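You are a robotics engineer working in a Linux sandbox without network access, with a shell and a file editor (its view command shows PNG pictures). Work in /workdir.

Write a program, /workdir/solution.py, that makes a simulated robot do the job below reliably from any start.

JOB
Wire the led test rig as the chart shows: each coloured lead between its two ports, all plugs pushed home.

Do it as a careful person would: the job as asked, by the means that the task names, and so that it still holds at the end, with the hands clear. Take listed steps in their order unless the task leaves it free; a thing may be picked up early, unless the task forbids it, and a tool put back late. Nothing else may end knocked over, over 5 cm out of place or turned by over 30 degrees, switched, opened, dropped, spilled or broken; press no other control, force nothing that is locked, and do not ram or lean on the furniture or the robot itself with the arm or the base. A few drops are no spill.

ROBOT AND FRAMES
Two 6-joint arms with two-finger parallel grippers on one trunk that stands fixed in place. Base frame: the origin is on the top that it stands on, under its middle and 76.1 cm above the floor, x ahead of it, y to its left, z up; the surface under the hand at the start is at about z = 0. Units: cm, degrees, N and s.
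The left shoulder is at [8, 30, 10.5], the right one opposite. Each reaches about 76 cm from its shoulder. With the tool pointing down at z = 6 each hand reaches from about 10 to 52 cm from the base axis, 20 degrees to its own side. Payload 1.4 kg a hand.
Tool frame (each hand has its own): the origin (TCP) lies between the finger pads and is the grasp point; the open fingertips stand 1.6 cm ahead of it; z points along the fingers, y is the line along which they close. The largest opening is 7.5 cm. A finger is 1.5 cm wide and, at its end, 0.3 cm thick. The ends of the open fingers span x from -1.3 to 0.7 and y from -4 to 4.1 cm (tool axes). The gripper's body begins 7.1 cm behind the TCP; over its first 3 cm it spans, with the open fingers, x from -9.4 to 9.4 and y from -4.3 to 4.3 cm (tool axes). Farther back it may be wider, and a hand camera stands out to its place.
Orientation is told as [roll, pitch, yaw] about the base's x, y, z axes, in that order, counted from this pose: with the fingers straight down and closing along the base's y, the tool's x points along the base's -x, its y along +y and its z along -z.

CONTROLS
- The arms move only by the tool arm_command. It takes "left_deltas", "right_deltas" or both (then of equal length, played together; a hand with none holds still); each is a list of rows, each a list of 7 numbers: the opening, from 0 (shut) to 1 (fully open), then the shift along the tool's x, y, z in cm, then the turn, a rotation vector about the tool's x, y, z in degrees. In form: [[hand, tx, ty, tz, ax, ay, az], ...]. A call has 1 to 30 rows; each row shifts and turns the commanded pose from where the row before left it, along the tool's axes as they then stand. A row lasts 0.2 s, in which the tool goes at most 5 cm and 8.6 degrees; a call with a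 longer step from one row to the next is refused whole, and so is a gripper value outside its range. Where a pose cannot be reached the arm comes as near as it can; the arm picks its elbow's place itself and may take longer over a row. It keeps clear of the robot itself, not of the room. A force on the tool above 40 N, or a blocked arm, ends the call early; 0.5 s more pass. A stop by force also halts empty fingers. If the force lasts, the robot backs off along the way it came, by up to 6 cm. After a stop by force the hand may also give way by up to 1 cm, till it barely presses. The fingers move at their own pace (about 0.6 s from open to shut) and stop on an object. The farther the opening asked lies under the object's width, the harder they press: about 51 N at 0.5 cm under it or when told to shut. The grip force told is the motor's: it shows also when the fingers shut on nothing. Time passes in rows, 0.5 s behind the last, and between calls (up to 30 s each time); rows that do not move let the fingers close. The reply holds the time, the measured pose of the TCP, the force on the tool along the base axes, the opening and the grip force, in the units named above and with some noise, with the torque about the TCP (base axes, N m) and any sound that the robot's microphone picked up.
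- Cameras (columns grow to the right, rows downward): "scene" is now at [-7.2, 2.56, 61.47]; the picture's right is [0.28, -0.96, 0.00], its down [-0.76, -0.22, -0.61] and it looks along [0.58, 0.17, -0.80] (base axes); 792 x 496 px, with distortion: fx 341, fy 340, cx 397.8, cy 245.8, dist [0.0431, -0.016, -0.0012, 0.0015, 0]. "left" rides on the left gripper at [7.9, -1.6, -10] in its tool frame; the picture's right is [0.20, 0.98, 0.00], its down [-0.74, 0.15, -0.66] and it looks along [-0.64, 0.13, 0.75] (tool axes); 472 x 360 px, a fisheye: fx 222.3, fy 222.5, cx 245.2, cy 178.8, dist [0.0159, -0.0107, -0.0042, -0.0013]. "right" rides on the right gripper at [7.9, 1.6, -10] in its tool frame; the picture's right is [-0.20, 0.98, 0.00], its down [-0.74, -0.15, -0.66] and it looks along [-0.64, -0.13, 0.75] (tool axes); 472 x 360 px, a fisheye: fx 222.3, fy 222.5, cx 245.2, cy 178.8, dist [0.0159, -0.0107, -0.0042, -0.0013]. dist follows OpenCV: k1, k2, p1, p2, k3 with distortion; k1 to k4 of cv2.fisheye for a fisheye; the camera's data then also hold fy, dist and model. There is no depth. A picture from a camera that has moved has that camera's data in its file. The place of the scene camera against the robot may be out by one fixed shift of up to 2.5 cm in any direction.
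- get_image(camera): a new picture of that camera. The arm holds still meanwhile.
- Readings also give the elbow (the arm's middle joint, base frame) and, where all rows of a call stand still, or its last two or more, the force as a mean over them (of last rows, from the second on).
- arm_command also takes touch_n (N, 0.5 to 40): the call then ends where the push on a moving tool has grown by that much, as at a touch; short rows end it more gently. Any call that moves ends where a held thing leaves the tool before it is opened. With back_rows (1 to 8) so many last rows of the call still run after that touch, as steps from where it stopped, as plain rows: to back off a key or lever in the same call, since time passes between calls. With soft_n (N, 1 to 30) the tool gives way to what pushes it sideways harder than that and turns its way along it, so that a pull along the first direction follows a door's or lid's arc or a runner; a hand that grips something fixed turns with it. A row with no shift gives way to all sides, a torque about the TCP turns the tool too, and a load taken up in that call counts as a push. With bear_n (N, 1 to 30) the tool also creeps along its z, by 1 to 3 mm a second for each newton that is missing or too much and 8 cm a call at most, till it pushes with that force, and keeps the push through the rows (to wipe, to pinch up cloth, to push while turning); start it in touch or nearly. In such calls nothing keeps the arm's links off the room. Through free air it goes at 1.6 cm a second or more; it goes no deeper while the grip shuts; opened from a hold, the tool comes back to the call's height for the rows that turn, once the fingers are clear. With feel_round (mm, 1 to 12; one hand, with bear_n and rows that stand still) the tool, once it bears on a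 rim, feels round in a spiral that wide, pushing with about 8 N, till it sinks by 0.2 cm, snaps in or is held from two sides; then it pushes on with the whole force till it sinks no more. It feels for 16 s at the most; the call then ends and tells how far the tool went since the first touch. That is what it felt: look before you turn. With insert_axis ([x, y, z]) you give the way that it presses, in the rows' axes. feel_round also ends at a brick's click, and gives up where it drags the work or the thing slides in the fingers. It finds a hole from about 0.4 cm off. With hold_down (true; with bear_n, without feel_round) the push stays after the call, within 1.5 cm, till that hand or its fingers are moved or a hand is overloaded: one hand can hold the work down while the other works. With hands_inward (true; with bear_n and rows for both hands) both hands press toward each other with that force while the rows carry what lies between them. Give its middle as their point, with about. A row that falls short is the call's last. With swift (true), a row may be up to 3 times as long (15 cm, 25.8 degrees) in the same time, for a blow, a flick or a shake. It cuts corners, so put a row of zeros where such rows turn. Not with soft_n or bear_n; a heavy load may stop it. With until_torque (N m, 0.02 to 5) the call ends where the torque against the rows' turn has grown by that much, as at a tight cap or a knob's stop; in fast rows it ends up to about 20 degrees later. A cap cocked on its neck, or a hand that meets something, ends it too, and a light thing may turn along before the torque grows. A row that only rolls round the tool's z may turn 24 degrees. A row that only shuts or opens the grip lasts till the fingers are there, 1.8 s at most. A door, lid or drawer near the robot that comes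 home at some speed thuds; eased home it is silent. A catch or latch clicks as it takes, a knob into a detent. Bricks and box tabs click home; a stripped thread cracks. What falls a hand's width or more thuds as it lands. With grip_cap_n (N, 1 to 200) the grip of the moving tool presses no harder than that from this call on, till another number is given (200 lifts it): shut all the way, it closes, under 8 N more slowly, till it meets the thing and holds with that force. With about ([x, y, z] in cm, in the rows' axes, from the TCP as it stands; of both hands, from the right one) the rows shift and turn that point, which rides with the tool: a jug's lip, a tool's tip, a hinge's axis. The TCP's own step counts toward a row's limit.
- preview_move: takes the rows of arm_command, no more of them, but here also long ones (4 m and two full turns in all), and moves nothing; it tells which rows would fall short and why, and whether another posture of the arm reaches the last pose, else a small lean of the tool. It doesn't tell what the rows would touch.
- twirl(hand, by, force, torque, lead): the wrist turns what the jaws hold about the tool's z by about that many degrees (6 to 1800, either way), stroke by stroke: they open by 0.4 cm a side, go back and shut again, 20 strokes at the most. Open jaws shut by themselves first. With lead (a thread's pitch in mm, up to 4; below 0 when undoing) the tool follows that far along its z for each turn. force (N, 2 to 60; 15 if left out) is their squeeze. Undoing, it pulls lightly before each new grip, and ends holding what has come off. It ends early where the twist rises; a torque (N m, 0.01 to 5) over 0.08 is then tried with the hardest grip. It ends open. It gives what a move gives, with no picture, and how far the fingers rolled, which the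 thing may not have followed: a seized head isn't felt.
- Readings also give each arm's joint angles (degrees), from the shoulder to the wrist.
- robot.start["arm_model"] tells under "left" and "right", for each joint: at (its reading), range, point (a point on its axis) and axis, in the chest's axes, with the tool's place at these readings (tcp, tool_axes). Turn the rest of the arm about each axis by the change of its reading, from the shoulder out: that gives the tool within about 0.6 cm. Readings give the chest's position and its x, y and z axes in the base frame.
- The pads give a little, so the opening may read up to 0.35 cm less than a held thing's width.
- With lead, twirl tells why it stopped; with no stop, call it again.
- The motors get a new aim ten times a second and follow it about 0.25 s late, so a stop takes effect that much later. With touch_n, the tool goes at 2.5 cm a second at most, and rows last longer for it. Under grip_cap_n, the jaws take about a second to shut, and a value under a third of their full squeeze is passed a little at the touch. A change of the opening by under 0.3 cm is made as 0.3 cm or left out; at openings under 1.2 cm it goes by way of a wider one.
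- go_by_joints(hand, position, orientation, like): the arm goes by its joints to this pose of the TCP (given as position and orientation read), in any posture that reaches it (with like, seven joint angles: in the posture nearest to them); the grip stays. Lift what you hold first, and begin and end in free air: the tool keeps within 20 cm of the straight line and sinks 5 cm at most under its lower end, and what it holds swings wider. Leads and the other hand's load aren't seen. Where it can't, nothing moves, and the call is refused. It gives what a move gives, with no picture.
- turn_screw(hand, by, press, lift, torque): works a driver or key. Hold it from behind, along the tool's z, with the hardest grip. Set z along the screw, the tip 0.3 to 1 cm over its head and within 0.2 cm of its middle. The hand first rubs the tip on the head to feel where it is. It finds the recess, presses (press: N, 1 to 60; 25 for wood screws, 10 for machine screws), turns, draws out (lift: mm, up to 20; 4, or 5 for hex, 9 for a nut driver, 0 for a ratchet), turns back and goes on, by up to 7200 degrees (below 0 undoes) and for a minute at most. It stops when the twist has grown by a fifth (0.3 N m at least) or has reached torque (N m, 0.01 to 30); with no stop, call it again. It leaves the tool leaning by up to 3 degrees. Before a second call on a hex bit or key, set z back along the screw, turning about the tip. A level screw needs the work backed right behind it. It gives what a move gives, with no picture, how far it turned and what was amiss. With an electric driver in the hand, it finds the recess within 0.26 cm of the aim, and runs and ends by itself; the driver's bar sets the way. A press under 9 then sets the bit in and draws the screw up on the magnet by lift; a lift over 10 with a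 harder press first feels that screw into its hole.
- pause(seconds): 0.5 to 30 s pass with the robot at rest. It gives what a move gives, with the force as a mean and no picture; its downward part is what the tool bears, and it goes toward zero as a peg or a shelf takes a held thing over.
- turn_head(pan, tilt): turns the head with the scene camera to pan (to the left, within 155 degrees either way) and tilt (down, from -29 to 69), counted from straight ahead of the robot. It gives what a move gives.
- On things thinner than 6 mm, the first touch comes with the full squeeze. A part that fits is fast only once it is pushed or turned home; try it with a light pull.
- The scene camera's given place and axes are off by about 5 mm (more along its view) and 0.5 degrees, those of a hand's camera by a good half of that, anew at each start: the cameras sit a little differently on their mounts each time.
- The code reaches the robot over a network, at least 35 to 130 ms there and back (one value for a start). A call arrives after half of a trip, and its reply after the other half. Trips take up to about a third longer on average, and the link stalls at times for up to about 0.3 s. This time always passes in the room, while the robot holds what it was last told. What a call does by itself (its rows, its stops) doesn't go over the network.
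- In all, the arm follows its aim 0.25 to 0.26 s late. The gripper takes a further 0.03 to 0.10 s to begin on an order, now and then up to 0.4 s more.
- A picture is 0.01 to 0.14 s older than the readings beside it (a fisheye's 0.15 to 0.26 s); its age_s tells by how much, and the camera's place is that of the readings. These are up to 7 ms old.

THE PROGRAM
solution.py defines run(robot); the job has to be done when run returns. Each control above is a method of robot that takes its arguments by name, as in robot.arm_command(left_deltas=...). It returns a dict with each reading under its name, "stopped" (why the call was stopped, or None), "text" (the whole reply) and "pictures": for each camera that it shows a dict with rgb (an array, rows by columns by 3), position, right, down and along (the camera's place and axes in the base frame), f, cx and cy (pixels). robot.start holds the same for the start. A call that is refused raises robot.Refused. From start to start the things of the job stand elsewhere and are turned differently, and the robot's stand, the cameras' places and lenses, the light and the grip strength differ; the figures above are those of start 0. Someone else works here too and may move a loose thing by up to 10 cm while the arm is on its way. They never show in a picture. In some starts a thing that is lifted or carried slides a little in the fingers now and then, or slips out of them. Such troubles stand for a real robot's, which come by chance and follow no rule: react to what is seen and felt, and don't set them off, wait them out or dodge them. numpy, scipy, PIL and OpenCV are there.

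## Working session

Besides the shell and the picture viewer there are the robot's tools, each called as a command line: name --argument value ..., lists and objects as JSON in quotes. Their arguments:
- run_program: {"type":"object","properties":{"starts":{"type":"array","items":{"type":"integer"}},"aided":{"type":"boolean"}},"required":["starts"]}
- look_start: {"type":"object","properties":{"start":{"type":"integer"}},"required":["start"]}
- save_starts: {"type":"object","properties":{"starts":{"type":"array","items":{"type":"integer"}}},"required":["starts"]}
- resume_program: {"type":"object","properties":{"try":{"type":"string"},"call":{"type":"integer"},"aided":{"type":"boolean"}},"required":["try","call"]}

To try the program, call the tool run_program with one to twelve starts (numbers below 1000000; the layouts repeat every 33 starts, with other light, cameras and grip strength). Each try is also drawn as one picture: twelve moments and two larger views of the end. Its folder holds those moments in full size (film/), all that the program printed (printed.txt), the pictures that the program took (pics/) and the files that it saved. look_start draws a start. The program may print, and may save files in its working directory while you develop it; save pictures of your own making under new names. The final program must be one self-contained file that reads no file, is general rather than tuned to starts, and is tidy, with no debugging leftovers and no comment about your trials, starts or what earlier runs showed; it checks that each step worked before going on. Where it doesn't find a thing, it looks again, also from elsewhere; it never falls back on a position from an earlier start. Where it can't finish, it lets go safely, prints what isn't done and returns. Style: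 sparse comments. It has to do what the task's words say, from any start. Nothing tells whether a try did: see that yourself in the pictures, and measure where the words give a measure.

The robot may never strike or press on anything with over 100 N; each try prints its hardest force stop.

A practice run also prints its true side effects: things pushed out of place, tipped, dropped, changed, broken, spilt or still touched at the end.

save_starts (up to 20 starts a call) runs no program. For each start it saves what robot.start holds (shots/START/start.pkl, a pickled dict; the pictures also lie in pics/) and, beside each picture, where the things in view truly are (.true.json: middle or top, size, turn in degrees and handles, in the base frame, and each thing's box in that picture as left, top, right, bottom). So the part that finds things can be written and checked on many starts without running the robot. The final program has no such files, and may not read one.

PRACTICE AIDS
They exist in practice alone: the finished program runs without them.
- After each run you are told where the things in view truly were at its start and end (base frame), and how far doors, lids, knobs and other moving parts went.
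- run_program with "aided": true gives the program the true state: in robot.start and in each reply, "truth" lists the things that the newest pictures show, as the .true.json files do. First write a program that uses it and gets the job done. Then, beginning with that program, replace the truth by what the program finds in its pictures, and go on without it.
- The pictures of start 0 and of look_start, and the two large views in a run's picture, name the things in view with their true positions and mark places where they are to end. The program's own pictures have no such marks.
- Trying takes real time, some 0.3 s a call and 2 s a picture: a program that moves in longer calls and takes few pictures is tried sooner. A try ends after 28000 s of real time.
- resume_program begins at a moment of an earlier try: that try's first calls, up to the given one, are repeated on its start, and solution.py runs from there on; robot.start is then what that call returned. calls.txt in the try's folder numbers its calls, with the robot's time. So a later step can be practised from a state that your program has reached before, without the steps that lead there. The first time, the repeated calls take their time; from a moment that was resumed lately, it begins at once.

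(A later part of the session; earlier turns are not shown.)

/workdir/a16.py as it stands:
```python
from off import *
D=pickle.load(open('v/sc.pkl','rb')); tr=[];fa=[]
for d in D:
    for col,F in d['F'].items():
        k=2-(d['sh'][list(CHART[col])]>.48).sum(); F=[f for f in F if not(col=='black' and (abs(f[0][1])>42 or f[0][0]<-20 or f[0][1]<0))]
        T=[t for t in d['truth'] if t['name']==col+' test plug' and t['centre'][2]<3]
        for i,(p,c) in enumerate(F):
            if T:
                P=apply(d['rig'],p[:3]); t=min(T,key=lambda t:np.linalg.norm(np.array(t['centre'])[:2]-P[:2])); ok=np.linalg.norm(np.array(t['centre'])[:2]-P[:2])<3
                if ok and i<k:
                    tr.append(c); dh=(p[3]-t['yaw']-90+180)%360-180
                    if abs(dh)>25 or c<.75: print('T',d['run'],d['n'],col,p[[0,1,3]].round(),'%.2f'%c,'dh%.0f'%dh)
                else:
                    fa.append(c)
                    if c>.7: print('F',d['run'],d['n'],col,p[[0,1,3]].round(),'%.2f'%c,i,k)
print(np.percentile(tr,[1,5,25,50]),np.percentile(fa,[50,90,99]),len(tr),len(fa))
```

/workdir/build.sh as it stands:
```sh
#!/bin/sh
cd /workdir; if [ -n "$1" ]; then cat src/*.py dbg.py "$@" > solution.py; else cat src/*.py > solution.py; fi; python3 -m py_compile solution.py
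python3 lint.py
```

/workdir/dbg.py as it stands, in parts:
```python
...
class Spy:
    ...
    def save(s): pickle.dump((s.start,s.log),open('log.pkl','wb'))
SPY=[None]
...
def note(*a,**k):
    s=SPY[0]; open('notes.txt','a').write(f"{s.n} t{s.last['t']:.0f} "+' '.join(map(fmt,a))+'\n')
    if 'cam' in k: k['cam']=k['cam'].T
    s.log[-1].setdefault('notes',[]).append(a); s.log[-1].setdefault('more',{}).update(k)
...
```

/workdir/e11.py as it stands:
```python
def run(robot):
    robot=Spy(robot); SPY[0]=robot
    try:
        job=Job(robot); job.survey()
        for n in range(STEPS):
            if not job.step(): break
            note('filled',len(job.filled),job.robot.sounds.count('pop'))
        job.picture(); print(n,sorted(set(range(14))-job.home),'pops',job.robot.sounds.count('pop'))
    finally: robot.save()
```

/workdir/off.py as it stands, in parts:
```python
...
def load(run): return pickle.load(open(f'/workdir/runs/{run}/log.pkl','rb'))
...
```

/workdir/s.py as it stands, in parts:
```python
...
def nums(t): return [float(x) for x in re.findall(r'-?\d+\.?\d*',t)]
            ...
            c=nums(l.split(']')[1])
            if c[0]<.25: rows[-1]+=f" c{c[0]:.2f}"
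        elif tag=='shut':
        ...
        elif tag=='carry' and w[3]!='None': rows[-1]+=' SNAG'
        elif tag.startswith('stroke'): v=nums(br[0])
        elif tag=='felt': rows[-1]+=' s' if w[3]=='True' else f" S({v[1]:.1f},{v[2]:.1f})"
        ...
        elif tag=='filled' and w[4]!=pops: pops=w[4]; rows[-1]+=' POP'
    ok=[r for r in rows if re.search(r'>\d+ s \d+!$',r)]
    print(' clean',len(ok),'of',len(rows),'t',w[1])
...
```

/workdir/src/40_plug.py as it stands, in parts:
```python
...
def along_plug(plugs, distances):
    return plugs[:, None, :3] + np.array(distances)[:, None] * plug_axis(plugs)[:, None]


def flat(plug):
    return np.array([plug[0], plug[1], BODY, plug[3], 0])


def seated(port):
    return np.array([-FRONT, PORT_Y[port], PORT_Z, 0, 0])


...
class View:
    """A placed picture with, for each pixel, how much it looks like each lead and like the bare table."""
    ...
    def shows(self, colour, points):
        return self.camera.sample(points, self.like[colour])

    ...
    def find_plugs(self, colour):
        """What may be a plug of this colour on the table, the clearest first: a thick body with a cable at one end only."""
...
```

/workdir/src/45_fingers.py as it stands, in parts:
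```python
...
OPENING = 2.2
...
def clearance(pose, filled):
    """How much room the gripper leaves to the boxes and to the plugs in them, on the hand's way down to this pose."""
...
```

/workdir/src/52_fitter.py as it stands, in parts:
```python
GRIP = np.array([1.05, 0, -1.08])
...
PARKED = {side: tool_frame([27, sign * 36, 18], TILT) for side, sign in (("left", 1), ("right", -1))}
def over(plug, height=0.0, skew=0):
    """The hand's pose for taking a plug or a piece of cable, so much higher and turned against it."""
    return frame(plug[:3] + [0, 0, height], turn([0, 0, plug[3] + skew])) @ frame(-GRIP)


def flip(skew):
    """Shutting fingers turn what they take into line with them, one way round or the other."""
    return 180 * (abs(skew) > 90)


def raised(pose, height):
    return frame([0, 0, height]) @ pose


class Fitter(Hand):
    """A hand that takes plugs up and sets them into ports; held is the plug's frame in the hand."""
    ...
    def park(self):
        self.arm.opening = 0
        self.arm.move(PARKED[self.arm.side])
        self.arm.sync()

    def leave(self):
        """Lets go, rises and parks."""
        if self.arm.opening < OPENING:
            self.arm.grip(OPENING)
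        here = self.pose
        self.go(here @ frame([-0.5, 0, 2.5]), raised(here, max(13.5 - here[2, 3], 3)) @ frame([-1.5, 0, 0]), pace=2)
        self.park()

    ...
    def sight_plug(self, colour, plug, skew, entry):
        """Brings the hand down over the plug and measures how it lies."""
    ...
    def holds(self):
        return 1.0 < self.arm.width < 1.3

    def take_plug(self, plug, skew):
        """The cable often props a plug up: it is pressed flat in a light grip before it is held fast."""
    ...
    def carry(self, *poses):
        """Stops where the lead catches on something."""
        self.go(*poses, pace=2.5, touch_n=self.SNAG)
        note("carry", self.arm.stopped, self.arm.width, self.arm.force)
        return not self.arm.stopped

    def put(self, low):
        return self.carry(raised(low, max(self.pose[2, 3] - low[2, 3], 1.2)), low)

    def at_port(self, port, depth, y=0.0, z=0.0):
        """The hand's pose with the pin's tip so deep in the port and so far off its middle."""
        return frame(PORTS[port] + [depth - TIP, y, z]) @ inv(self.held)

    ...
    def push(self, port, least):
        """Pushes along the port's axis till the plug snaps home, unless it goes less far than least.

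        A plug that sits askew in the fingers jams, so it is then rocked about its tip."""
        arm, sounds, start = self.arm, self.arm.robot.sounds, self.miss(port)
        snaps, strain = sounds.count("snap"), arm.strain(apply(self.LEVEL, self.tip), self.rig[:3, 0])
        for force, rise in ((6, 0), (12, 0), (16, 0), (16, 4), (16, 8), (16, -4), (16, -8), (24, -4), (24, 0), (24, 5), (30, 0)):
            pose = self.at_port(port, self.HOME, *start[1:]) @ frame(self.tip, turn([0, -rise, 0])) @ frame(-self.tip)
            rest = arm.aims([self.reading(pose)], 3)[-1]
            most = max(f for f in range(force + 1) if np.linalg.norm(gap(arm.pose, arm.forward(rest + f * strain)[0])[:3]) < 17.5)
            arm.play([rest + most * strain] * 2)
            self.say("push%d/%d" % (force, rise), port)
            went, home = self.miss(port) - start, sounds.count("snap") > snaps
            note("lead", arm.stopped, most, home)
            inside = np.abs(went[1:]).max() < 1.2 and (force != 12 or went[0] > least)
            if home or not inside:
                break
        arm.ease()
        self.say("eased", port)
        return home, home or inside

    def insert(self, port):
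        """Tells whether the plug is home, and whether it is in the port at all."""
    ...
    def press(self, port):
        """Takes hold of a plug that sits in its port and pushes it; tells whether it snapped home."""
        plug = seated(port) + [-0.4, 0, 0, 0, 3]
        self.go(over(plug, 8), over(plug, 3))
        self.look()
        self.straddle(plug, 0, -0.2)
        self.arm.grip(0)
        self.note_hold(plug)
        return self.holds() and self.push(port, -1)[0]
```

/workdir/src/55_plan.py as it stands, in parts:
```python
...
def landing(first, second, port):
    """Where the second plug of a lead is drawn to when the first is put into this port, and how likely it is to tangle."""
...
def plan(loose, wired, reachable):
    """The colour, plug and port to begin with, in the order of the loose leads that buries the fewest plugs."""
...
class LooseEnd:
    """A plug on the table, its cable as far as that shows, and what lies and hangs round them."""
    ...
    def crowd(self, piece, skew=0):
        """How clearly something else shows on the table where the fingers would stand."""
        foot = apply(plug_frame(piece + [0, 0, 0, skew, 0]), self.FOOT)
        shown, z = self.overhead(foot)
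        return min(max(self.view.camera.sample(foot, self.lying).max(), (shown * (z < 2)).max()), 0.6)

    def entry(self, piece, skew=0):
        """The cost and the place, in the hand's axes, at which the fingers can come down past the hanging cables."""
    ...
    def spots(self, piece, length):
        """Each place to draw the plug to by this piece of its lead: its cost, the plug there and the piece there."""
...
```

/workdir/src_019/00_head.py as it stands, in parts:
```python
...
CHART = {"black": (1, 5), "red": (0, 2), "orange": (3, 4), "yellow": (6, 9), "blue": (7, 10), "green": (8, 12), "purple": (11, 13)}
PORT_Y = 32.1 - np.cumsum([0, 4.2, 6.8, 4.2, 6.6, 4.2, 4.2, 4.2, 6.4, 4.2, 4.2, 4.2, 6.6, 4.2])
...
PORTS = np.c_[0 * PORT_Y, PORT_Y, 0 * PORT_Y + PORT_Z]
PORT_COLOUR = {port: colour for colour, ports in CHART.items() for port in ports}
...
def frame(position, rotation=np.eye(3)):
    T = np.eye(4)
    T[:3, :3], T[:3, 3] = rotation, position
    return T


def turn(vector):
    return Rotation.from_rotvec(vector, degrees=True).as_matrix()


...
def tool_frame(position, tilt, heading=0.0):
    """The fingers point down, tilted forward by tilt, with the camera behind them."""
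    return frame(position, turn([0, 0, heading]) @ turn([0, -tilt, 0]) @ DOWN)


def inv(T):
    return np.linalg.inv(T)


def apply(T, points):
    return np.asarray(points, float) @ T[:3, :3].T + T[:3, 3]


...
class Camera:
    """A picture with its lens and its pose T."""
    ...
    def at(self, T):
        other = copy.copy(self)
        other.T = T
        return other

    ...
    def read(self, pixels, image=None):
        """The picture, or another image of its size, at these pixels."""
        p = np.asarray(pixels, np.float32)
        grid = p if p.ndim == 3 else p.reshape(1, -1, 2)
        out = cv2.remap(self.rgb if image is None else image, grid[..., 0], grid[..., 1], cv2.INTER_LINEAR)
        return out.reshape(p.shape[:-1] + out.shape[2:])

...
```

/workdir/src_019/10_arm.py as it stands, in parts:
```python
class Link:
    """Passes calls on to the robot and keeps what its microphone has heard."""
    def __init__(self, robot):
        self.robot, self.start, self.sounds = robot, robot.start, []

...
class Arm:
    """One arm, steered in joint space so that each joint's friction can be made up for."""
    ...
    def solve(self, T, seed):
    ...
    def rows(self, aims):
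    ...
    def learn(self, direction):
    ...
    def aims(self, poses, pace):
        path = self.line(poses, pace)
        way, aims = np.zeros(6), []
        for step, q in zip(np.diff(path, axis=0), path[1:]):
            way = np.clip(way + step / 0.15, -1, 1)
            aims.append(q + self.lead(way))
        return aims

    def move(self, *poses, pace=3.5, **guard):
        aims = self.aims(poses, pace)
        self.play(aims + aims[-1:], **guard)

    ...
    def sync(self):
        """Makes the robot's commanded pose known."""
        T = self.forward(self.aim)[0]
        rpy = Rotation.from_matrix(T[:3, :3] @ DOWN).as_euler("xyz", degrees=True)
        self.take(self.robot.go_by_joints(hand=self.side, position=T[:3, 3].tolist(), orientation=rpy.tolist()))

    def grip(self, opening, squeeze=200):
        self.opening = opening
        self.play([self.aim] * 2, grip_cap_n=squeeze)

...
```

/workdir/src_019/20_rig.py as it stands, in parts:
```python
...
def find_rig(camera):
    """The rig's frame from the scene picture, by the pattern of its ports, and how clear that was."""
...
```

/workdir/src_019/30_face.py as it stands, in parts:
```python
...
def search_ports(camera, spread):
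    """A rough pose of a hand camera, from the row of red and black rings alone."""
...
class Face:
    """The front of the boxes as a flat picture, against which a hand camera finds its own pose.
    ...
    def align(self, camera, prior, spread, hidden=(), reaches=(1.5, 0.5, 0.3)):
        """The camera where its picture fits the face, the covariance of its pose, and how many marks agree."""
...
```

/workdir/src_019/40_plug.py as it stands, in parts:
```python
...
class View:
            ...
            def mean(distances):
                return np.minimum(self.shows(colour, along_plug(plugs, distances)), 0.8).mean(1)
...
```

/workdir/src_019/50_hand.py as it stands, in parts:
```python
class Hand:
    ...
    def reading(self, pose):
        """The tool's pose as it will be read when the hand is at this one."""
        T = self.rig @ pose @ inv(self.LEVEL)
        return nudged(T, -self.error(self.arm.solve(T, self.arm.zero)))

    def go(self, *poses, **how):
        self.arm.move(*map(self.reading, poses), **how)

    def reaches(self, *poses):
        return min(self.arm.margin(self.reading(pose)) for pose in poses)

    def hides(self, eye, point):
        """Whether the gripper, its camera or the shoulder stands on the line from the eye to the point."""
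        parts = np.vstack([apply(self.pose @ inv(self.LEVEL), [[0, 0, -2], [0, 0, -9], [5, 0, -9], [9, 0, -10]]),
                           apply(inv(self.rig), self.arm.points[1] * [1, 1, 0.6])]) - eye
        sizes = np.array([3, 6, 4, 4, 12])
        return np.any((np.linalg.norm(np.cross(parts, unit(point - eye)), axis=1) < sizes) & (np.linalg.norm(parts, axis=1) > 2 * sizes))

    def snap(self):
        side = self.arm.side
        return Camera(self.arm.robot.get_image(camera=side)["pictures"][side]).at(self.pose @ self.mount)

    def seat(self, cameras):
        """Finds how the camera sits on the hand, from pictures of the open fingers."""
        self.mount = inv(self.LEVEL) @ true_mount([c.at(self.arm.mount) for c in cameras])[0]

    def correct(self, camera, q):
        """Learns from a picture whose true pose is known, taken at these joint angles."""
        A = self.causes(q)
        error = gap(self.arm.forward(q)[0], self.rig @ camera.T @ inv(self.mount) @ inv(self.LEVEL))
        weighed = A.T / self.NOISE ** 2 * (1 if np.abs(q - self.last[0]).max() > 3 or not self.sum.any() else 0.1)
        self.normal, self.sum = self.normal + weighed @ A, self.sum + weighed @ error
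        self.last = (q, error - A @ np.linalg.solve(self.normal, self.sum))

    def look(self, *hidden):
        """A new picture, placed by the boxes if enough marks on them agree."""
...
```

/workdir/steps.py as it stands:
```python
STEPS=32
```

```bash
cd /workdir && python3 - <<'E'
p='src/52_fitter.py'; s=open(p).read()
s=s.replace('''        for force, rise in ((6, 0), (12, 0), (16, 0), (16, 4), (16, 8), (16, -4), (16, -8), (24, -4), (24, 0), (24, 5), (30, 0)):
            pose = self.at_port(port, self.HOME, *start[1:]) @ frame(self.tip, turn([0, -rise, 0])) @ frame(-self.tip)
            rest = arm.aims([self.reading(pose)], 3)[-1]
''','''        level = self.at_port(port, self.HOME, *start[1:])
        lead = arm.aims([self.reading(level)], 3)[-1] - arm.solve(self.reading(level), arm.q)
        for force, rise in ((6, 0), (12, 0), (16, 0), (16, 4), (16, 8), (16, -4), (16, -8), (24, -4), (24, 0), (24, 5), (30, 0)):
            rest = lead + arm.solve(self.reading(level @ frame(self.tip, turn([0, -rise, 0])) @ frame(-self.tip)), arm.q)
''')
s=s.replace("seated(port) + [-0.4, 0, 0, 0, 3]","seated(port) + [-0.4, 0, -0.15, 0, 3]")
open(p,'w').write(s)
open('src/60_job.py','w').write('''

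class Lost(Exception):
    """The rig can't be made out."""


class Job:
    CLEAR, FAINT, CROWDED = 0.8, 0.4, 0.4
    TRIES, PRESSES = 18, 8

    def __init__(self, robot):
        self.robot, self.face = Link(robot), Face()
        self.arms, self.hands = [Arm(self.robot, side) for side in ("left", "right")], []
        self.filled, self.home, self.tried, self.doubtful = set(), set(), set(), []
        self.tries, self.fetches, self.presses = (collections.Counter() for _ in range(3))
        self.failed, self.tugged, self.unseen = [], [], []
        self.pops, self.last_port = 0, 0

    def picture(self):
        return Camera(self.robot.get_image(camera="scene")["pictures"]["scene"])

    def locate(self):
        """The rig's frame and the scene camera's pose in it."""
        for pan, tilt in ((0, 50), (12, 45), (-12, 45), (0, 58)):
            self.robot.turn_head(pan=pan, tilt=tilt)
            camera = self.picture()
            rig, clear = find_rig(camera)
            if clear > 3:
                camera = camera.at(inv(rig) @ camera.T)
                return rig, self.face.align(camera, camera.T, np.array([1.5, 1.5, 1.5, 0.4, 0.4, 0.4]))[0].T
        raise Lost("the row of ports was not found")

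    def survey_view(self, hand, y):
        """A picture of the boxes from about this place along them, with its true pose."""
        spread = np.array([1.5, 1.2, 1.2, 3.5, 3, 3])
        for x, aside in ((-8, 0), (-10, 2), (-7, -2)):
            hand.go(frame([x, y + aside, 12.5], turn([0, -20, 0])))
            guess = hand.snap()
            camera, _, marks = self.face.align(search_ports(guess, spread), guess.T, spread, reaches=(0.6, 0.4, 0.3))
            note("survey", y, marks)
            if marks >= 5:
                return camera, hand.arm.q
        raise Lost(f"the {hand.arm.side} hand's camera did not find the ports")

    def survey(self):
        for arm in self.arms:
            arm.move(tool_frame([39, arm.sign * 29.5, 16], 8), tool_frame([34, arm.sign * 31, 18], 20), PARKED[arm.side])
            arm.sync()
        rig, self.eye = self.locate()
        self.hands, cameras = [Fitter(arm, rig, self.face, self.filled) for arm in self.arms], []
        for hand in self.hands:
            views = [self.survey_view(hand, hand.arm.sign * y) for y in (8, 25)]
            hand.seat([camera for camera, _ in views])
            for camera, q in views:
                hand.correct(camera, q)
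                cameras.append(camera)
            hand.park()
        self.face.learn(cameras)

    @staticmethod
    def near(places, colour, point):
        return sum(other == colour and np.linalg.norm(place[:2] - point[:2]) < 1.5 for other, place in places)

    def free(self, colour):
        return sorted(set(CHART[colour]) - self.filled)

    def candidates(self, view, colour):
        """What may be this lead's loose plugs, each with how clearly it shows, the clearest first."""
        found = [(clear - 0.25 * self.near(self.unseen, colour, plug), plug) for plug, clear in view.find_plugs(colour)
                 if not any(hand.hides(view.eye, plug[:3]) for hand in self.hands)]
        found.sort(key=lambda f: -f[0])
        note("loose", colour, *[np.r_[p[[0, 1, 3]], c] for c, p in found[:3]], cam=view.camera)
        return found[:len(self.free(colour))]

    def search(self, colour, found):
        """Looks for a plug of this lead with a hand's camera, from along the row of boxes, first where one may lie."""
        likely = found[0][1][1] if found and found[0][0] > self.FAINT else PORT_Y[list(CHART[colour])].mean()
        for y in np.clip(likely + np.array([0, 12, -12, 24, -24]), -36, 36)[:3 if self.tries[colour] < 6 else None]:
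            pose = frame([-11, y, 13], turn([0, 15, 0]))
            hand = max(self.hands, key=lambda hand: hand.reaches(pose))
            hand.go(pose)
            view = View(hand.look())
            hand.park()
            found = found + [(clear, plug) for clear, plug in self.candidates(view, colour) if abs(plug[1] - y) < 12]
            clear, plug = max(found, key=lambda f: f[0], default=(0, None))
            note("search", colour, y, clear)
            if clear > self.CLEAR:
                break
        return plug if clear > self.FAINT else None

    def choose(self, view):
        """The next lead's colour, with the plug to take and its port; a lead is finished before another is begun."""
        left = [colour for colour in CHART if self.free(colour) and self.tries[colour] < self.TRIES]
        if not left:
            return None
        turns = min(self.tries[colour] // 6 for colour in left)
        found = {colour: self.candidates(view, colour) for colour in left if self.tries[colour] // 6 == turns}
        ends = {colour: [plug for clear, plug in found[colour] if clear > self.CLEAR] for colour in found}
        begun = [colour for colour in ends if len(self.free(colour)) == 1]
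        whole = {colour: plugs for colour, plugs in ends.items() if len(plugs) == 2}
        if whole and not begun:
            return plan(whole, [colour for colour in CHART if not self.free(colour)], self.reachable)
        colour = (begun or list(ends))[0]
        plug = ends[colour][0] if ends[colour] else self.search(colour, found[colour])
        return colour, plug, min(self.free(colour), key=lambda port: 0 if plug is None else abs(PORT_Y[port] - plug[1]))

    def hand_for(self, low, *goals):
        """The hand that best reaches down to this pose and on to the goals, if there is room for it."""
        if clearance(low, self.filled) < 0.3:
            return None
        ease = [hand.reaches(low, raised(low, 10), *goals) for hand in self.hands]
        return self.hands[int(np.argmax(ease))] if max(ease) > 3 else None

    def reachable(self, plug, port):
        return self.hand_for(over(plug), over(seated(port))) is not None

    def spot_for(self, hand, end, piece, length, skew, port):
        """The cost and the hand's pose at the best place to which it can draw the plug, best one with the port in reach."""
        best = (np.inf, None)
        for cost, spot, there in sorted(end.spots(piece, length), key=lambda spot: spot[0]):
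            if cost >= best[0]:
                break
            low = over(there, 0, flip(skew))
            if clearance(low, self.filled) > 0.3 and hand.reaches(low) > 3:
                best = min(best, (cost + 0.5 * (not self.reachable(spot, port)), low), key=lambda way: way[0])
        return best

    def way_to_fetch(self, end, port):
        grasps = [(cost + 0.6 * self.near(self.tugged, end.colour, piece), length, piece, skew) for cost, length, piece, skew in end.grasps()]
        best, tried = (np.inf, None), set()
        for cost, length, piece, skew in sorted(grasps, key=lambda grasp: grasp[0]):
            hand = cost < best[0] and (length, flip(skew)) not in tried and self.hand_for(over(piece, 0, skew))
            if hand:
                tried.add((length, flip(skew)))
                more, low = self.spot_for(hand, end, piece, length, skew, port)
                best = min(best, (cost + end.entry(piece, skew)[0] + more, (hand, piece, length, skew, low)), key=lambda way: way[0])
        note("cost", best[0])
        return best[1]

    def way_to_wire(self, end, port):
        """The cost of taking the plug as it lies, with the hand and the skew for that."""
        ways = [(end.crowd(end.plug, skew) + 0.3 * end.entry(end.plug, skew)[0] + abs(skew) / 200,
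                 self.hand_for(over(end.plug, 0, skew), over(seated(port))), skew) for skew in (0, 20, -20)]
        cost, hand, skew = min((way for way in ways if way[1]), key=lambda way: way[0], default=(np.inf, None, 0))
        return cost + 0.25 * self.near(self.failed, end.colour, end.plug), hand, skew

    def fetch(self, end, hand, piece, length, skew, low):
        """Draws a plug into the open, by its body or by a free piece of its cable."""
        note("tug", end.colour, end.plug, apply(low, GRIP), length, skew, end.crowd(end.plug), path=end.path)
        self.tugged.append((end.colour, piece))
        self.fetches[end.colour] += 1
        seen = (hand.sight_cable if length else hand.sight_plug)(end.colour, piece, skew, end.entry(piece, skew)[1])
        if seen is None:
            self.unseen.append((end.colour, end.plug))
        elif (hand.take_cable if length else hand.take_plug)(seen, skew):
            if hand.carry(hand.pose @ frame([-1.5 if abs(skew) < 90 else 0, 0, 1])):
                hand.put(low)
        hand.leave()

    def wire(self, end, hand, skew, port):
        """Takes the plug up, out the way that the fingers came in, and sets it into the port."""
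        note("wire", end.colour, end.plug, end.crowd(end.plug, skew), port)
        self.failed.append((end.colour, end.plug))
        self.fetches[end.colour], entry = 0, end.entry(end.plug, skew)[1]
        plug = hand.sight_plug(end.colour, end.plug, skew, entry)
        if plug is None:
            self.unseen.append((end.colour, end.plug))
        elif hand.take_plug(plug, skew):
            ahead = end.crowd(np.r_[along_plug(plug[None], [2])[0, 0], plug[3:]]) > self.CROWDED
            out = entry - [3.5 if ahead else 2.3, 0, 0]
            way = [hand.pose @ frame(step) for step in (out * [0.5, 0.5, 0] + [0, 0, 0.4], out + [0, 0, 1.3], out + [0, 0, 6.5])]
            if hand.carry(*way, hand.at_port(port, -2, z=3.5), hand.at_port(port, -2, z=0.3)):
                home, inside = hand.insert(port)
                self.record(port, home, inside)
                self.tried.add(port)
                if not inside:
                    self.lay_down(hand, end.view, port)
            elif hand.holds():
                hand.go(raised(hand.pose, way[-1][2, 3] - hand.pose[2, 3]), *way[::-1], pace=2)
        hand.leave()

    def lay_down(self, hand, view, port):
        """Backs away from the port with the plug and lays it on a free place near it."""
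        if hand.holds():
            hand.go(frame([-4.5, 0, 0]) @ hand.pose, pace=1)
            plug = flat(seated(port)) - [6, 0, 0, 0, 0]
            low = self.spot_for(hand, LooseEnd(view, PORT_COLOUR[port], plug, self.filled), plug, 0, 0, port)[1]
            hand.put(over(plug) if low is None else low)

    def record(self, port, home, inside):
        for ports, member in ((self.home, home), (self.filled, inside)):
            (ports.add if member else ports.discard)(port)
        if home:
            for places in (self.failed, self.tugged, self.unseen):
                places[:] = [place for place in places if place[0] != PORT_COLOUR[port]]

    def press(self, view, port):
        """Pushes a plug home with a new grip; one that still won't go is drawn out again."""
        note("press", PORT_COLOUR[port], port)
        hand, was_home = max(self.hands, key=lambda hand: hand.reaches(over(seated(port)))), port in self.home
        self.presses[port] += 1
        home, inside = hand.press(port), hand.holds()
        if was_home and (home or not inside):
            self.pops += 1
        stuck = inside and not (home or was_home) and self.presses[port] % 2 == 0
        self.record(port, inside and (home or was_home), inside and not stuck)
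        if stuck:
            self.tried.add(port)
            self.lay_down(hand, view, port)
        hand.leave()

    def suspect(self, view):
        """A port whose plug isn't known to be home: it hasn't snapped in, it doesn't show, or a plug was heard popping out."""
        shown = [view.shows(PORT_COLOUR[port], along_plug(seated(port)[None], [-0.8, -0.3, 0.2])).mean() for port in range(len(PORTS))]
        note("shown", np.array(shown), sorted(self.filled), cam=view.camera)
        self.filled.update(port for port in self.tried if shown[port] > 0.55)
        self.tried.clear()
        pops = self.robot.sounds.count("pop")
        if pops <= self.pops:
            self.doubtful = []
        elif not self.doubtful:
            self.doubtful = sorted(self.home, key=lambda port: (shown[port] > 0.48, abs(port - self.last_port)))
        if len(self.doubtful) == 1:
            self.pops = pops
        if self.doubtful:
            return self.doubtful.pop(0)
        return min((port for port in self.filled if self.presses[port] < (self.PRESSES if port not in self.home else shown[port] < 0.3)), default=None)

    def step(self):
        """Looks at the table and does the next thing; tells whether there was any."""
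        view = View(self.picture().at(self.eye))
        port = self.suspect(view)
        if port is not None:
            self.press(view, port)
            return True
        choice = self.choose(view)
        if choice is None:
            return False
        colour, plug, port = choice
        self.tries[colour] += 1 if plug is not None else 3
        if plug is not None:
            end, self.last_port = LooseEnd(view, colour, plug, self.filled), port
            cost, hand, skew = self.way_to_wire(end, port)
            way = None if hand and (cost < self.CROWDED or self.fetches[colour] >= 2) else self.way_to_fetch(end, port)
            if way:
                self.fetch(end, *way)
            elif hand:
                self.wire(end, hand, skew, port)
        return True
''')
E
cat > t28.py <<'E'
from off import *
import time
# planned order on the starting layouts, with the model's own landing
notes=[]
import off; off.note=lambda *a,**k: notes.append(a)
class R:
    def __init__(s,S): s.start=S
import os
cache=pickle.load(open('v/lay.pkl','rb')) if os.path.exists('v/lay.pkl') else {}
for s in range(33):
    S=pickle.load(open(f'shots/{s}/start.pkl','rb')); J=Job(R(S))
    if s not in cache:
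        c=Camera(S['pictures']['scene']); rig=find_rig(c)[0]; c=c.at(inv(rig)@c.T); c=J.face.align(c,c.T,np.array([1.5,1.5,1.5,.4,.4,.4]))[0]; V=View(c)
        cache[s]=rig,{col:V.find_plugs(col) for col in CHART}
    rig,F=cache[s]; J.hands=[Fitter(a,rig,J.face,J.filled) for a in J.arms]
    loose={col:[p for p,c in f[:2] if c>.8] for col,f in F.items()}; low=[f"{c[:3]}{[round(x[1],2) for x in F[c][:3]]}" for c in CHART if len(loose[c])<2 or (len(F[c])>2 and F[c][2][1]>.75)]
    loose={c:p for c,p in loose.items() if len(p)==2}; wired=[]; o=''; t=time.time()
    while loose:
        col,p,port=plan(loose,wired,J.reachable); q=[e for e in loose[col] if e is not p][0]; B,tg=landing(p,q,port)
        o+=f" {col[:3]}{'L' if p[1]>q[1] else 'R'}{port}" +(f"[{notes[-1][1]:.1f}]" if not wired else ''); wired.append(col); del loose[col]
    print(s,o,*low)
pickle.dump(cache,open('v/lay.pkl','wb'))
E
time python3 t28.py
```

```text
0  purL11[3.0] greL8 bluR10 redL0 oraR4 blaR5 yelR9 bla[np.float64(1.24), np.float64(1.2), np.float64(0.79)]
1  redL0[3.0] oraL3 bluR10 blaR1 yelR9 greL8 purL11 bla[np.float64(1.21), np.float64(1.12), np.float64(0.81)]
2  redR2[2.3] oraR4 yelR9 greL8 purL11 bluR7 blaL1 bla[np.float64(0.91), np.float64(0.89), np.float64(0.82)]
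3  redL0[2.5] yelR9 purR13 greR12 bluR7 oraR4 blaR1 bla[np.float64(1.28), np.float64(1.25), np.float64(0.9)] ora[np.float64(1.3), np.float64(1.29), np.float64(0.76)]
4  redR2[3.5] oraL3 yelR9 purR13 greR12 bluL7 blaR1
5  redR2[3.2] oraR4 yelR9 greL8 bluR10 blaL1 purL11 bla[np.float64(1.2), np.float64(1.11), np.float64(0.94)]
6  redR2[2.6] yelR9 greL8 purL11 bluR7 oraL3 blaR1 bla[np.float64(1.2), np.float64(1.05), np.float64(0.83)]
7  redL0[1.9] purL11 greR12 bluR10 oraL3 yelR9 blaR5 bla[np.float64(1.25), np.float64(1.23), np.float64(0.92)]
8  redR2[2.9] oraR4 yelL6 greR12 purL11 bluR7 blaR1 bla[np.float64(1.28), np.float64(1.26), np.float64(0.84)]
9  purR13[2.6] bluR10 oraR4 blaR1 redR2 yelL6 greR12
10  redR2[2.2] greR12 bluR10 oraL3 blaR1 purL11 bla[np.float64(1.26), np.float64(1.25), np.float64(0.76)] yel[np.float64(1.06), np.float64(0.54), np.float64(0.48)]
11  bluR10[4.2] redL0 oraR4 blaL1 yelL6 greL8 purR13 bla[np.float64(1.25), np.float64(1.22), np.float64(0.8)]
12  redR2[2.6] oraR4 yelL6 greR12 purL11 bluR7 blaR5 bla[np.float64(1.27), np.float64(1.23), np.float64(0.96)]
13  redL0[3.1] yelL6 greR12 bluR10 oraL3 blaR5 purL11 bla[np.float64(1.24), np.float64(1.23), np.float64(0.82)]
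14  greR12[3.4] bluR10 oraL3 yelR9 blaR1 redR2 purL11 bla[np.float64(1.22), np.float64(1.17), np.float64(0.85)]
15  oraR4[3.1] purR13 greR12 yelR9 bluR10 blaR5 redR2 bla[np.float64(1.28), np.float64(1.25), np.float64(0.83)]
16  yelR9[3.0] greR12 bluR7 oraR4 redL0 blaL1 purL11 bla[np.float64(1.2), np.float64(1.12), np.float64(0.93)]
17  redR2[2.7] oraL3 yelR9 greL8 bluR7 blaR5 purL11 bla[np.float64(1.25), np.float64(1.25), np.float64(0.83)]
18  purR13[2.6] bluR10 oraR4 blaR1 redR2 yelL6 greR12 bla[np.float64(1.23), np.float64(1.19), np.float64(0.84)]
19  purL11[2.4] greR12 bluR10 oraR4 yelR9 blaR5 redL2 bla[np.float64(1.13), np.float64(1.1), np.float64(0.77)]
20  bluR10[2.2] blaR1 redR2 oraR4 yelR9 greL8 purL11 bla[np.float64(1.3), np.float64(1.29), np.float64(0.95)]
21  redR2[2.9] oraR4 yelR9 greR12 bluR7 blaR1 purL11 bla[np.float64(1.21), np.float64(1.21), np.float64(0.87)]
22  redR2[3.3] oraR4 yelR9 greR12 purL11 bluR7 blaR5 bla[np.float64(1.2), np.float64(0.81), np.float64(0.78)]
23  redR2[2.6] yelR9 purR13 greR12 bluR7 oraR4 blaR1 bla[np.float64(1.07), np.float64(0.83), np.float64(0.79)]
24  bluR10[2.7] blaR1 redL2 oraR4 yelL6 greL8 purL11 bla[np.float64(1.25), np.float64(1.2), np.float64(0.76)]
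25  redR2[3.4] oraL3 yelR9 greR12 purL11 bluL7 blaR1 bla[np.float64(1.3), np.float64(1.28), np.float64(0.88)]
26  redL0[2.7] oraL3 purR13 bluR10 blaR5 yelL6 greL8 bla[np.float64(1.24), np.float64(1.22), np.float64(0.8)]
27  yelL6[3.2] greL8 purR13 bluR7 oraR4 blaR5 redR2 bla[np.float64(1.21), np.float64(1.2), np.float64(0.89)]
28  redL0[2.1] yelR9 greR12 bluR7 oraR4 blaR5 purL11 bla[np.float64(1.2), np.float64(1.08), np.float64(0.77)]
29  bluR10[2.0] redL2 oraR4 yelR9 blaR5 greL8 purL11 bla[np.float64(1.01), np.float64(0.99), np.float64(0.8)]
30  redL0[3.3] oraR4 purR13 bluR10 blaR1 yelL6 greL8 bla[np.float64(1.15), np.float64(1.13), np.float64(0.8)]
31  purR13[3.2] yelL6 greR12 bluR7 blaR1 redL0 oraL3 bla[np.float64(1.19), np.float64(1.17), np.float64(0.79)]
32  oraR4[3.9] purR13 greL8 bluR10 blaR5 redL2 yelL6 bla[np.float64(1.25), np.float64(1.22), np.float64(0.82)]
real	5m18.171s
user	5m14.964s
sys	0m0.785s
```

```bash
cd /workdir && cat a15.py && python3 - <<'E'
from off import *
cache=pickle.load(open('v/lay.pkl','rb'))
for s in range(33):
    print(s,[tuple(np.r_[p[:2].round(),round(c,2)].tolist()) for p,c in cache[s][1]['black'][2:] if c>.75],end='; ')
E
(python3 a15.py 019 > v/a15.txt 2>&1 &) 
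```

```text
from off import *
# dataset of scene views with detections and truth -> v/sc.pkl
out=[]
for d in sorted(sum([glob.glob(f'runs/{r}*') for r in sys.argv[1].split(',')],[])):
    S,L=load(d[5:]); sc=shots(L,'scene'); rig=find_rig(sc[0][1])[0]; eye=[e['more']['cam'] for e,c in sc if 'cam' in e.get('more',{})][0]
    for e,c in sc[1:]:
        V=View(c.at(eye)); sh=np.array([V.shows(PORT_COLOUR[p],along_plug(seated(p)[None],[-.8,-.3,.2])).mean() for p in range(14)])
        F={col:V.find_plugs(col)[:4] for col in CHART if (sh[list(CHART[col])]>.48).sum()<2}
        act=[a for f in L[e['n']-1:e['n']+30] for a in f.get('notes',[]) if a[0] in('wire','tug','press','shift')][:1]
        out.append(dict(run=d[5:],n=e['n'],sh=sh,F=F,act=act,rig=rig,truth=e['r'].get('truth')))
pickle.dump(out,open('v/sc.pkl','wb'))
0 [(-30.0, -41.0, 0.79)]; 1 [(-30.0, -31.0, 0.81)]; 2 [(-30.0, 23.0, 0.82), (-3.0, 53.0, 0.77), (-30.0, -41.0, 0.77)]; 3 [(-30.0, 29.0, 0.9)]; 4 []; 5 [(-29.0, 39.0, 0.94)]; 6 [(-28.0, -42.0, 0.83), (-30.0, 23.0, 0.81)]; 7 [(-29.0, 39.0, 0.92)]; 8 [(-30.0, 28.0, 0.84), (-30.0, -36.0, 0.79)]; 9 []; 10 [(-30.0, 33.0, 0.76)]; 11 [(-30.0, 34.0, 0.8)]; 12 [(-29.0, 29.0, 0.96)]; 13 [(-30.0, 29.0, 0.82)]; 14 [(-30.0, 40.0, 0.85)]; 15 [(-31.0, 28.0, 0.83)]; 16 [(-29.0, 39.0, 0.93)]; 17 [(-29.0, 29.0, 0.83), (-30.0, -36.0, 0.82)]; 18 [(-30.0, 28.0, 0.84)]; 19 [(-30.0, 38.0, 0.77)]; 20 [(-29.0, 30.0, 0.95), (-30.0, -36.0, 0.76)]; 21 [(-29.0, 40.0, 0.87), (-30.0, -25.0, 0.8)]; 22 [(-12.0, 36.0, 0.78), (-29.0, -41.0, 0.77)]; 23 [(-25.0, 23.0, 0.79), (-29.0, -50.0, 0.79)]; 24 [(-30.0, -36.0, 0.76), (-30.0, 29.0, 0.76)]; 25 [(-29.0, 40.0, 0.88), (-3.0, -52.0, 0.83), (-30.0, -25.0, 0.8)]; 26 [(-30.0, 29.0, 0.8)]; 27 [(-29.0, 40.0, 0.89)]; 28 [(-31.0, 34.0, 0.77), (-31.0, -30.0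, 0.76)]; 29 [(-31.0, 28.0, 0.8)]; 30 [(-31.0, 33.0, 0.8)]; 31 [(-31.0, 38.0, 0.79)]; 32 [(-30.0, 23.0, 0.82), (-1.0, 53.0, 0.76), (-30.0, -41.0, 0.76)]; 
```

```bash
cd /workdir && python3 - <<'E'
p='src/10_arm.py'; s=open(p).read()
s=s.replace("self.robot, self.start, self.sounds = robot, robot.start, []","self.robot, self.start, self.Refused, self.sounds = robot, robot.start, robot.Refused, []")
open(p,'w').write(s)
p='src/60_job.py'; s=open(p).read()
s=s.replace('''        return min((port for port in self.filled if self.presses[port] < (self.PRESSES if port not in self.home else shown[port] < 0.3)), default=None)
''','''        hidden = [port for port in self.home if shown[port] < 0.3 and self.presses[port] < 2]
        return min(hidden + [port for port in self.filled - self.home if self.presses[port] < self.PRESSES], default=None)
''')
s+='''
    def work(self):
        for _ in range(4):
            try:
                while self.step():
                    note("filled", len(self.filled), self.robot.sounds.count("pop"))
                return
            except self.robot.Refused as refusal:
                print("A move was refused:", refusal)
                for hand in self.hands:
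                    hand.leave()


def run(robot):
    job = Job(robot)
    try:
        job.survey()
        job.work()
    except (Lost, robot.Refused) as trouble:
        print("Stopped:", trouble)
        for arm in job.arms:
            arm.grip(OPENING)
    for port in sorted(set(PORT_COLOUR) - job.home):
        print(f"Not done: the {PORT_COLOUR[port]} lead is not home in port {port + 1} from the left.")
    if len(job.home) == len(PORTS):
        print("All plugs are home.")
'''
open(p,'w').write(s)
open('e11.py','w').write('''_run,_step=run,Job.step
def step(self):
    self.n=getattr(self,'n',0)+1
    if self.n>STEPS: self.picture(); return False
    return _step(self)
Job.step=step
def run(robot):
    robot=Spy(robot); SPY[0]=robot; t=time.process_time()
    global print
    out=[]; p=print; print=lambda *a: out.append(' '.join(map(str,a)))
    try: _run(robot)
    finally: robot.save(); p(len([o for o in out if o.startswith('Not')]),'missing',[o for o in out if not o.startswith('Not')],'cpu %.0f'%(time.process_time()-t))
''')
s=open('e11.py').read().replace("p=print;","import builtins; p=builtins.print;"); open('e11.py','w').write(s)
open('steps.py','w').write('STEPS=5\n')
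s=open('s.py').read()
s=s.replace("elif tag.startswith('stroke')","elif tag=='raise': rows[-1]+='^'\n        elif tag.startswith('stroke')").replace(r"r'>\d+ s \d+!$'",r"r'>\d+( e\S+)?\^* s \d+/0!$'")
s=s.replace("            if c[0]<.25:","            if len(br)>1 and any(nums(br[1])): rows[-1]+=' e%g,%g'%tuple(nums(br[1])[:2])\n            if c[0]<.25:")
open('s.py','w').write(s)
E
./build.sh steps.py e11.py; sleep 240; cat v/a15.txt; ls -la v/sc.pkl; pgrep -f a15.py
```

```text
unused: ['true_near']
-rw-r--r-- 1 agent agent 1157727 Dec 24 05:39 v/sc.pkl
6045
```

```bash
cd /workdir && while pgrep -f a15.py >/dev/null; do sleep 5; done; cat v/a15.txt; python3 a16.py | tail -40
```

```text
F 019_start13 121 orange [-4. 11.  9.] 0.73 1 1
F 019_start13 233 blue [-10.   1.   4.] 1.18 1 2
F 019_start13 266 blue [-10.   1.   5.] 1.18 1 2
F 019_start13 336 blue [-10.   1.   4.] 1.18 1 2
T 019_start18 333 black [-13.  24.  71.] 1.06 dh-177
T 019_start18 349 black [-16.  21.  87.] 1.12 dh-178
F 019_start18 415 yellow [ -9. -14.  18.] 0.73 1 1
T 019_start30 233 blue [-10.  -2.  20.] 0.65 dh5
T 019_start30 266 blue [-11.  -2.  20.] 0.66 dh5
T 019_start30 304 blue [-10.  -2.  19.] 0.66 dh4
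T 019_start30 337 blue [-11.  -2.  21.] 0.65 dh6
T 019_start30 385 blue [-11.  -2.  21.] 0.63 dh6
T 019_start30 417 blue [-11.  -2.  22.] 0.64 dh7
T 019_start30 454 blue [-10.  -2.  20.] 0.64 dh5
T 019_start30 485 blue [-10.  -2.  22.] 0.62 dh7
F 019_start4 516 yellow [-14. -15.  10.] 0.72 1 1
F 019_start7 55 red [-13.  32.   1.] 0.78 1 1
F 019_start7 55 red [-5. 33.  8.] 0.75 2 1
F 019_start7 526 yellow [-16. -21. -25.] 0.76 0 1
F 019_start7 526 yellow [-13.  -5.  87.] 0.72 1 1
F 019_start7 540 yellow [-14. -23. -10.] 0.78 1 1
[0.66 1.06 1.19 1.27] [0.51 0.66 0.89] 599 274
```

```bash
cd /workdir && python3 sv.py 019_start13:233,336 019_start18:333,349 019_start30:233,525 019_start7:55,526
```

```text
(no output)
```

View /workdir/v/b.png

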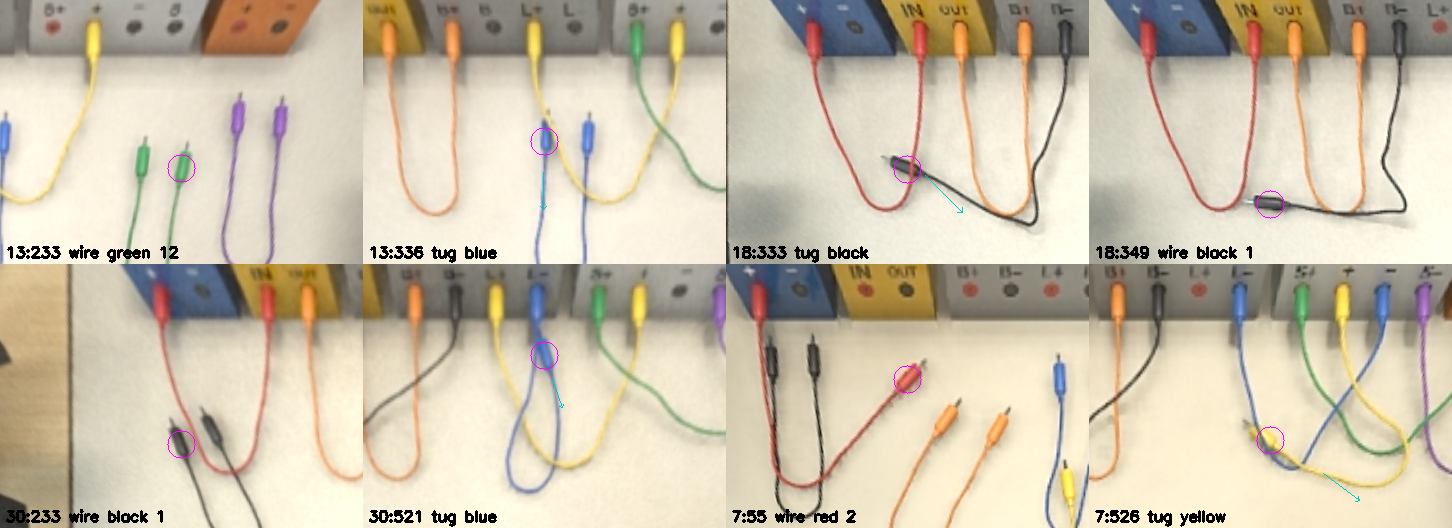

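run_program --starts '[10,21]' --aided true

```text
start 10: the program ran to its end; ended at 273 s after 200 calls; force stops 0; side effects: none; picture: runs/020_start10/film.png
truly, at the start (base frame, cm): black test lead middle [27.3, 29.8, 0.3]; black test plug middle [36.4, 35.3, 0.6], turned -71.0 degrees; black test plug middle [37.9, 31.0, 0.6], turned -71.0 degrees; red test lead middle [23.4, 22.7, 0.3]; red test plug middle [34.0, 23.3, 0.6], turned -100.0 degrees; red test plug middle [33.3, 18.8, 0.6], turned -100.0 degrees; orange test lead middle [24.2, 9.4, 0.3]; orange test plug middle [34.7, 10.1, 0.6], turned -99.0 degrees; orange test plug middle [34.0, 5.5, 0.6], turned -99.0 degrees; blue test lead middle [26.4, -3.8, 0.3]; blue test plug middle [36.5, -0.4, 0.6], turned -84.0 degrees; blue test plug middle [37.0, -5.0, 0.6], turned -84.0 degrees; yellow test lead middle [19.8, -12.5, 0.3]; yellow test plug middle [29.9, -9.6, 0.6], turned -80.0 degrees; yellow test plug middle [29.9, -11.0, 0.6], turned -73.0 degrees; green test lead middle [26.6, -20.3, 0.3]
truly, at the end (base frame, cm): black test lead middle [27.3, 29.8, 0.3]; black test plug middle [36.4, 35.3, 0.6], turned -71.0 degrees; black test plug middle [37.9, 31.0, 0.6], turned -71.0 degrees; red test lead middle [33.5, 25.1, 2.1]; red test plug middle [43.4, 30.6, 4.0], turned -90.0 degrees; red test plug middle [43.4, 19.6, 4.0], turned -90.0 degrees; orange test lead middle [24.2, 9.4, 0.3]; orange test plug middle [34.7, 10.1, 0.6], turned -99.0 degrees; orange test plug middle [34.0, 5.5, 0.6], turned -99.0 degrees; blue test lead middle [31.3, -12.9, 1.7]; blue test plug middle [36.7, -1.0, 0.7], turned -46.0 degrees; blue test plug middle [43.4, -18.6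, 4.0], turned -90.0 degrees; yellow test lead middle [19.8, -12.5, 0.3]; yellow test plug middle [29.9, -9.6, 0.6], turned -81.0 degrees; yellow test plug middle [29.9, -11.0, 0.6], turned -73.0 degrees; green test lead middle [34.5, -19.9, 2.1]
9 missing [] cpu 27

start 21: the program ran to its end; ended at 263 s after 190 calls; force stops 0; side effects: none; picture: runs/020_start21/film.png
truly, at the start (base frame, cm): black test lead middle [29.2, 21.7, 0.3]; black test plug middle [37.7, 28.1, 0.6], turned -65.0 degrees; black test plug middle [39.6, 23.9, 0.6], turned -65.0 degrees; red test lead middle [27.0, 13.1, 0.3]; red test plug middle [36.5, 17.8, 0.6], turned -77.0 degrees; red test plug middle [37.6, 13.3, 0.6], turned -77.0 degrees; orange test lead middle [28.2, 4.0, 0.3]; orange test plug middle [38.5, 6.6, 0.6], turned -89.0 degrees; orange test plug middle [38.6, 2.0, 0.6], turned -89.0 degrees; blue test lead middle [23.4, -4.1, 0.3]; blue test plug middle [33.7, -1.5, 0.6], turned -88.0 degrees; blue test plug middle [33.8, -6.1, 0.6], turned -88.0 degrees; yellow test lead middle [22.7, -11.7, 0.5]; yellow test plug middle [32.8, -14.3, 0.8], turned 79.0 degrees; yellow test plug middle [30.6, -17.6, 0.6], turned 48.0 degrees; green test lead middle [24.8, -24.1, 0.3]
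truly, at the end (base frame, cm): black test lead middle [29.2, 21.7, 0.3]; black test plug middle [37.7, 28.1, 0.6], turned -65.0 degrees; black test plug middle [39.6, 23.9, 0.6], turned -65.0 degrees; red test lead middle [33.5, 20.1, 2.2]; red test plug middle [43.4, 25.6, 4.0], turned -90.0 degrees; red test plug middle [43.4, 14.6, 4.0], turned -90.0 degrees; orange test lead middle [33.3, 7.0, 2.1]; orange test plug middle [43.4, 10.4, 4.0], turned -90.0 degrees; orange test plug middle [43.4, 3.8, 4.0], turned -90.0 degrees; blue test lead middle [23.4, -4.1, 0.3]; blue test plug middle [33.7, -1.5, 0.6], turned -88.0 degrees; blue test plug middle [33.8, -6.1, 0.6], turned -88.0 degrees; yellow test lead middle [33.0, -21.1, 2.0]; yellow test plug middle [38.9, -14.1, 0.7], turned 152.0 degrees; yellow test plug middle [43.4, -19.4, 4.0], turned 91.0 degrees; green test lead middle [24.8, -24.1, 0.3]
9 missing [] cpu 28
```

```bash
cd /workdir && python3 s.py 020; echo "STEPS=45" > steps.py; ./build.sh steps.py e11.py; rm -rf src_021; cp -r src src_021
```

```text
== 020_start10 clean 5 of 5 t t273
  19 wire red (-12,20,-9)>2^ s 16/0!
  53 wire red (-6,28,23)>0 e-1.5,0^ s 12/0!
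  92 wire gre (-9,-23,-12)>12^^^ s 6/0!
  127 wire gre (-7,-19,29)>8^^ s 12/0!
  163 wire blu (-8,-4,6)>10^^ s 6/0!
== 020_start21 clean 3 of 5 t t263
  19 wire red (-8,20,13)>2 s 12/0!
  53 wire red (-5,26,13)>0 s 12/0!
  84 wire ora (-6,8,1)>4 s 16/4!
  118 wire ora (-4,14,1)>3 e-1.5,0 s 16/4!
  154 wire yel (-14,-11,-43)>9^^^ s 12/0!
unused: ['true_near']
```

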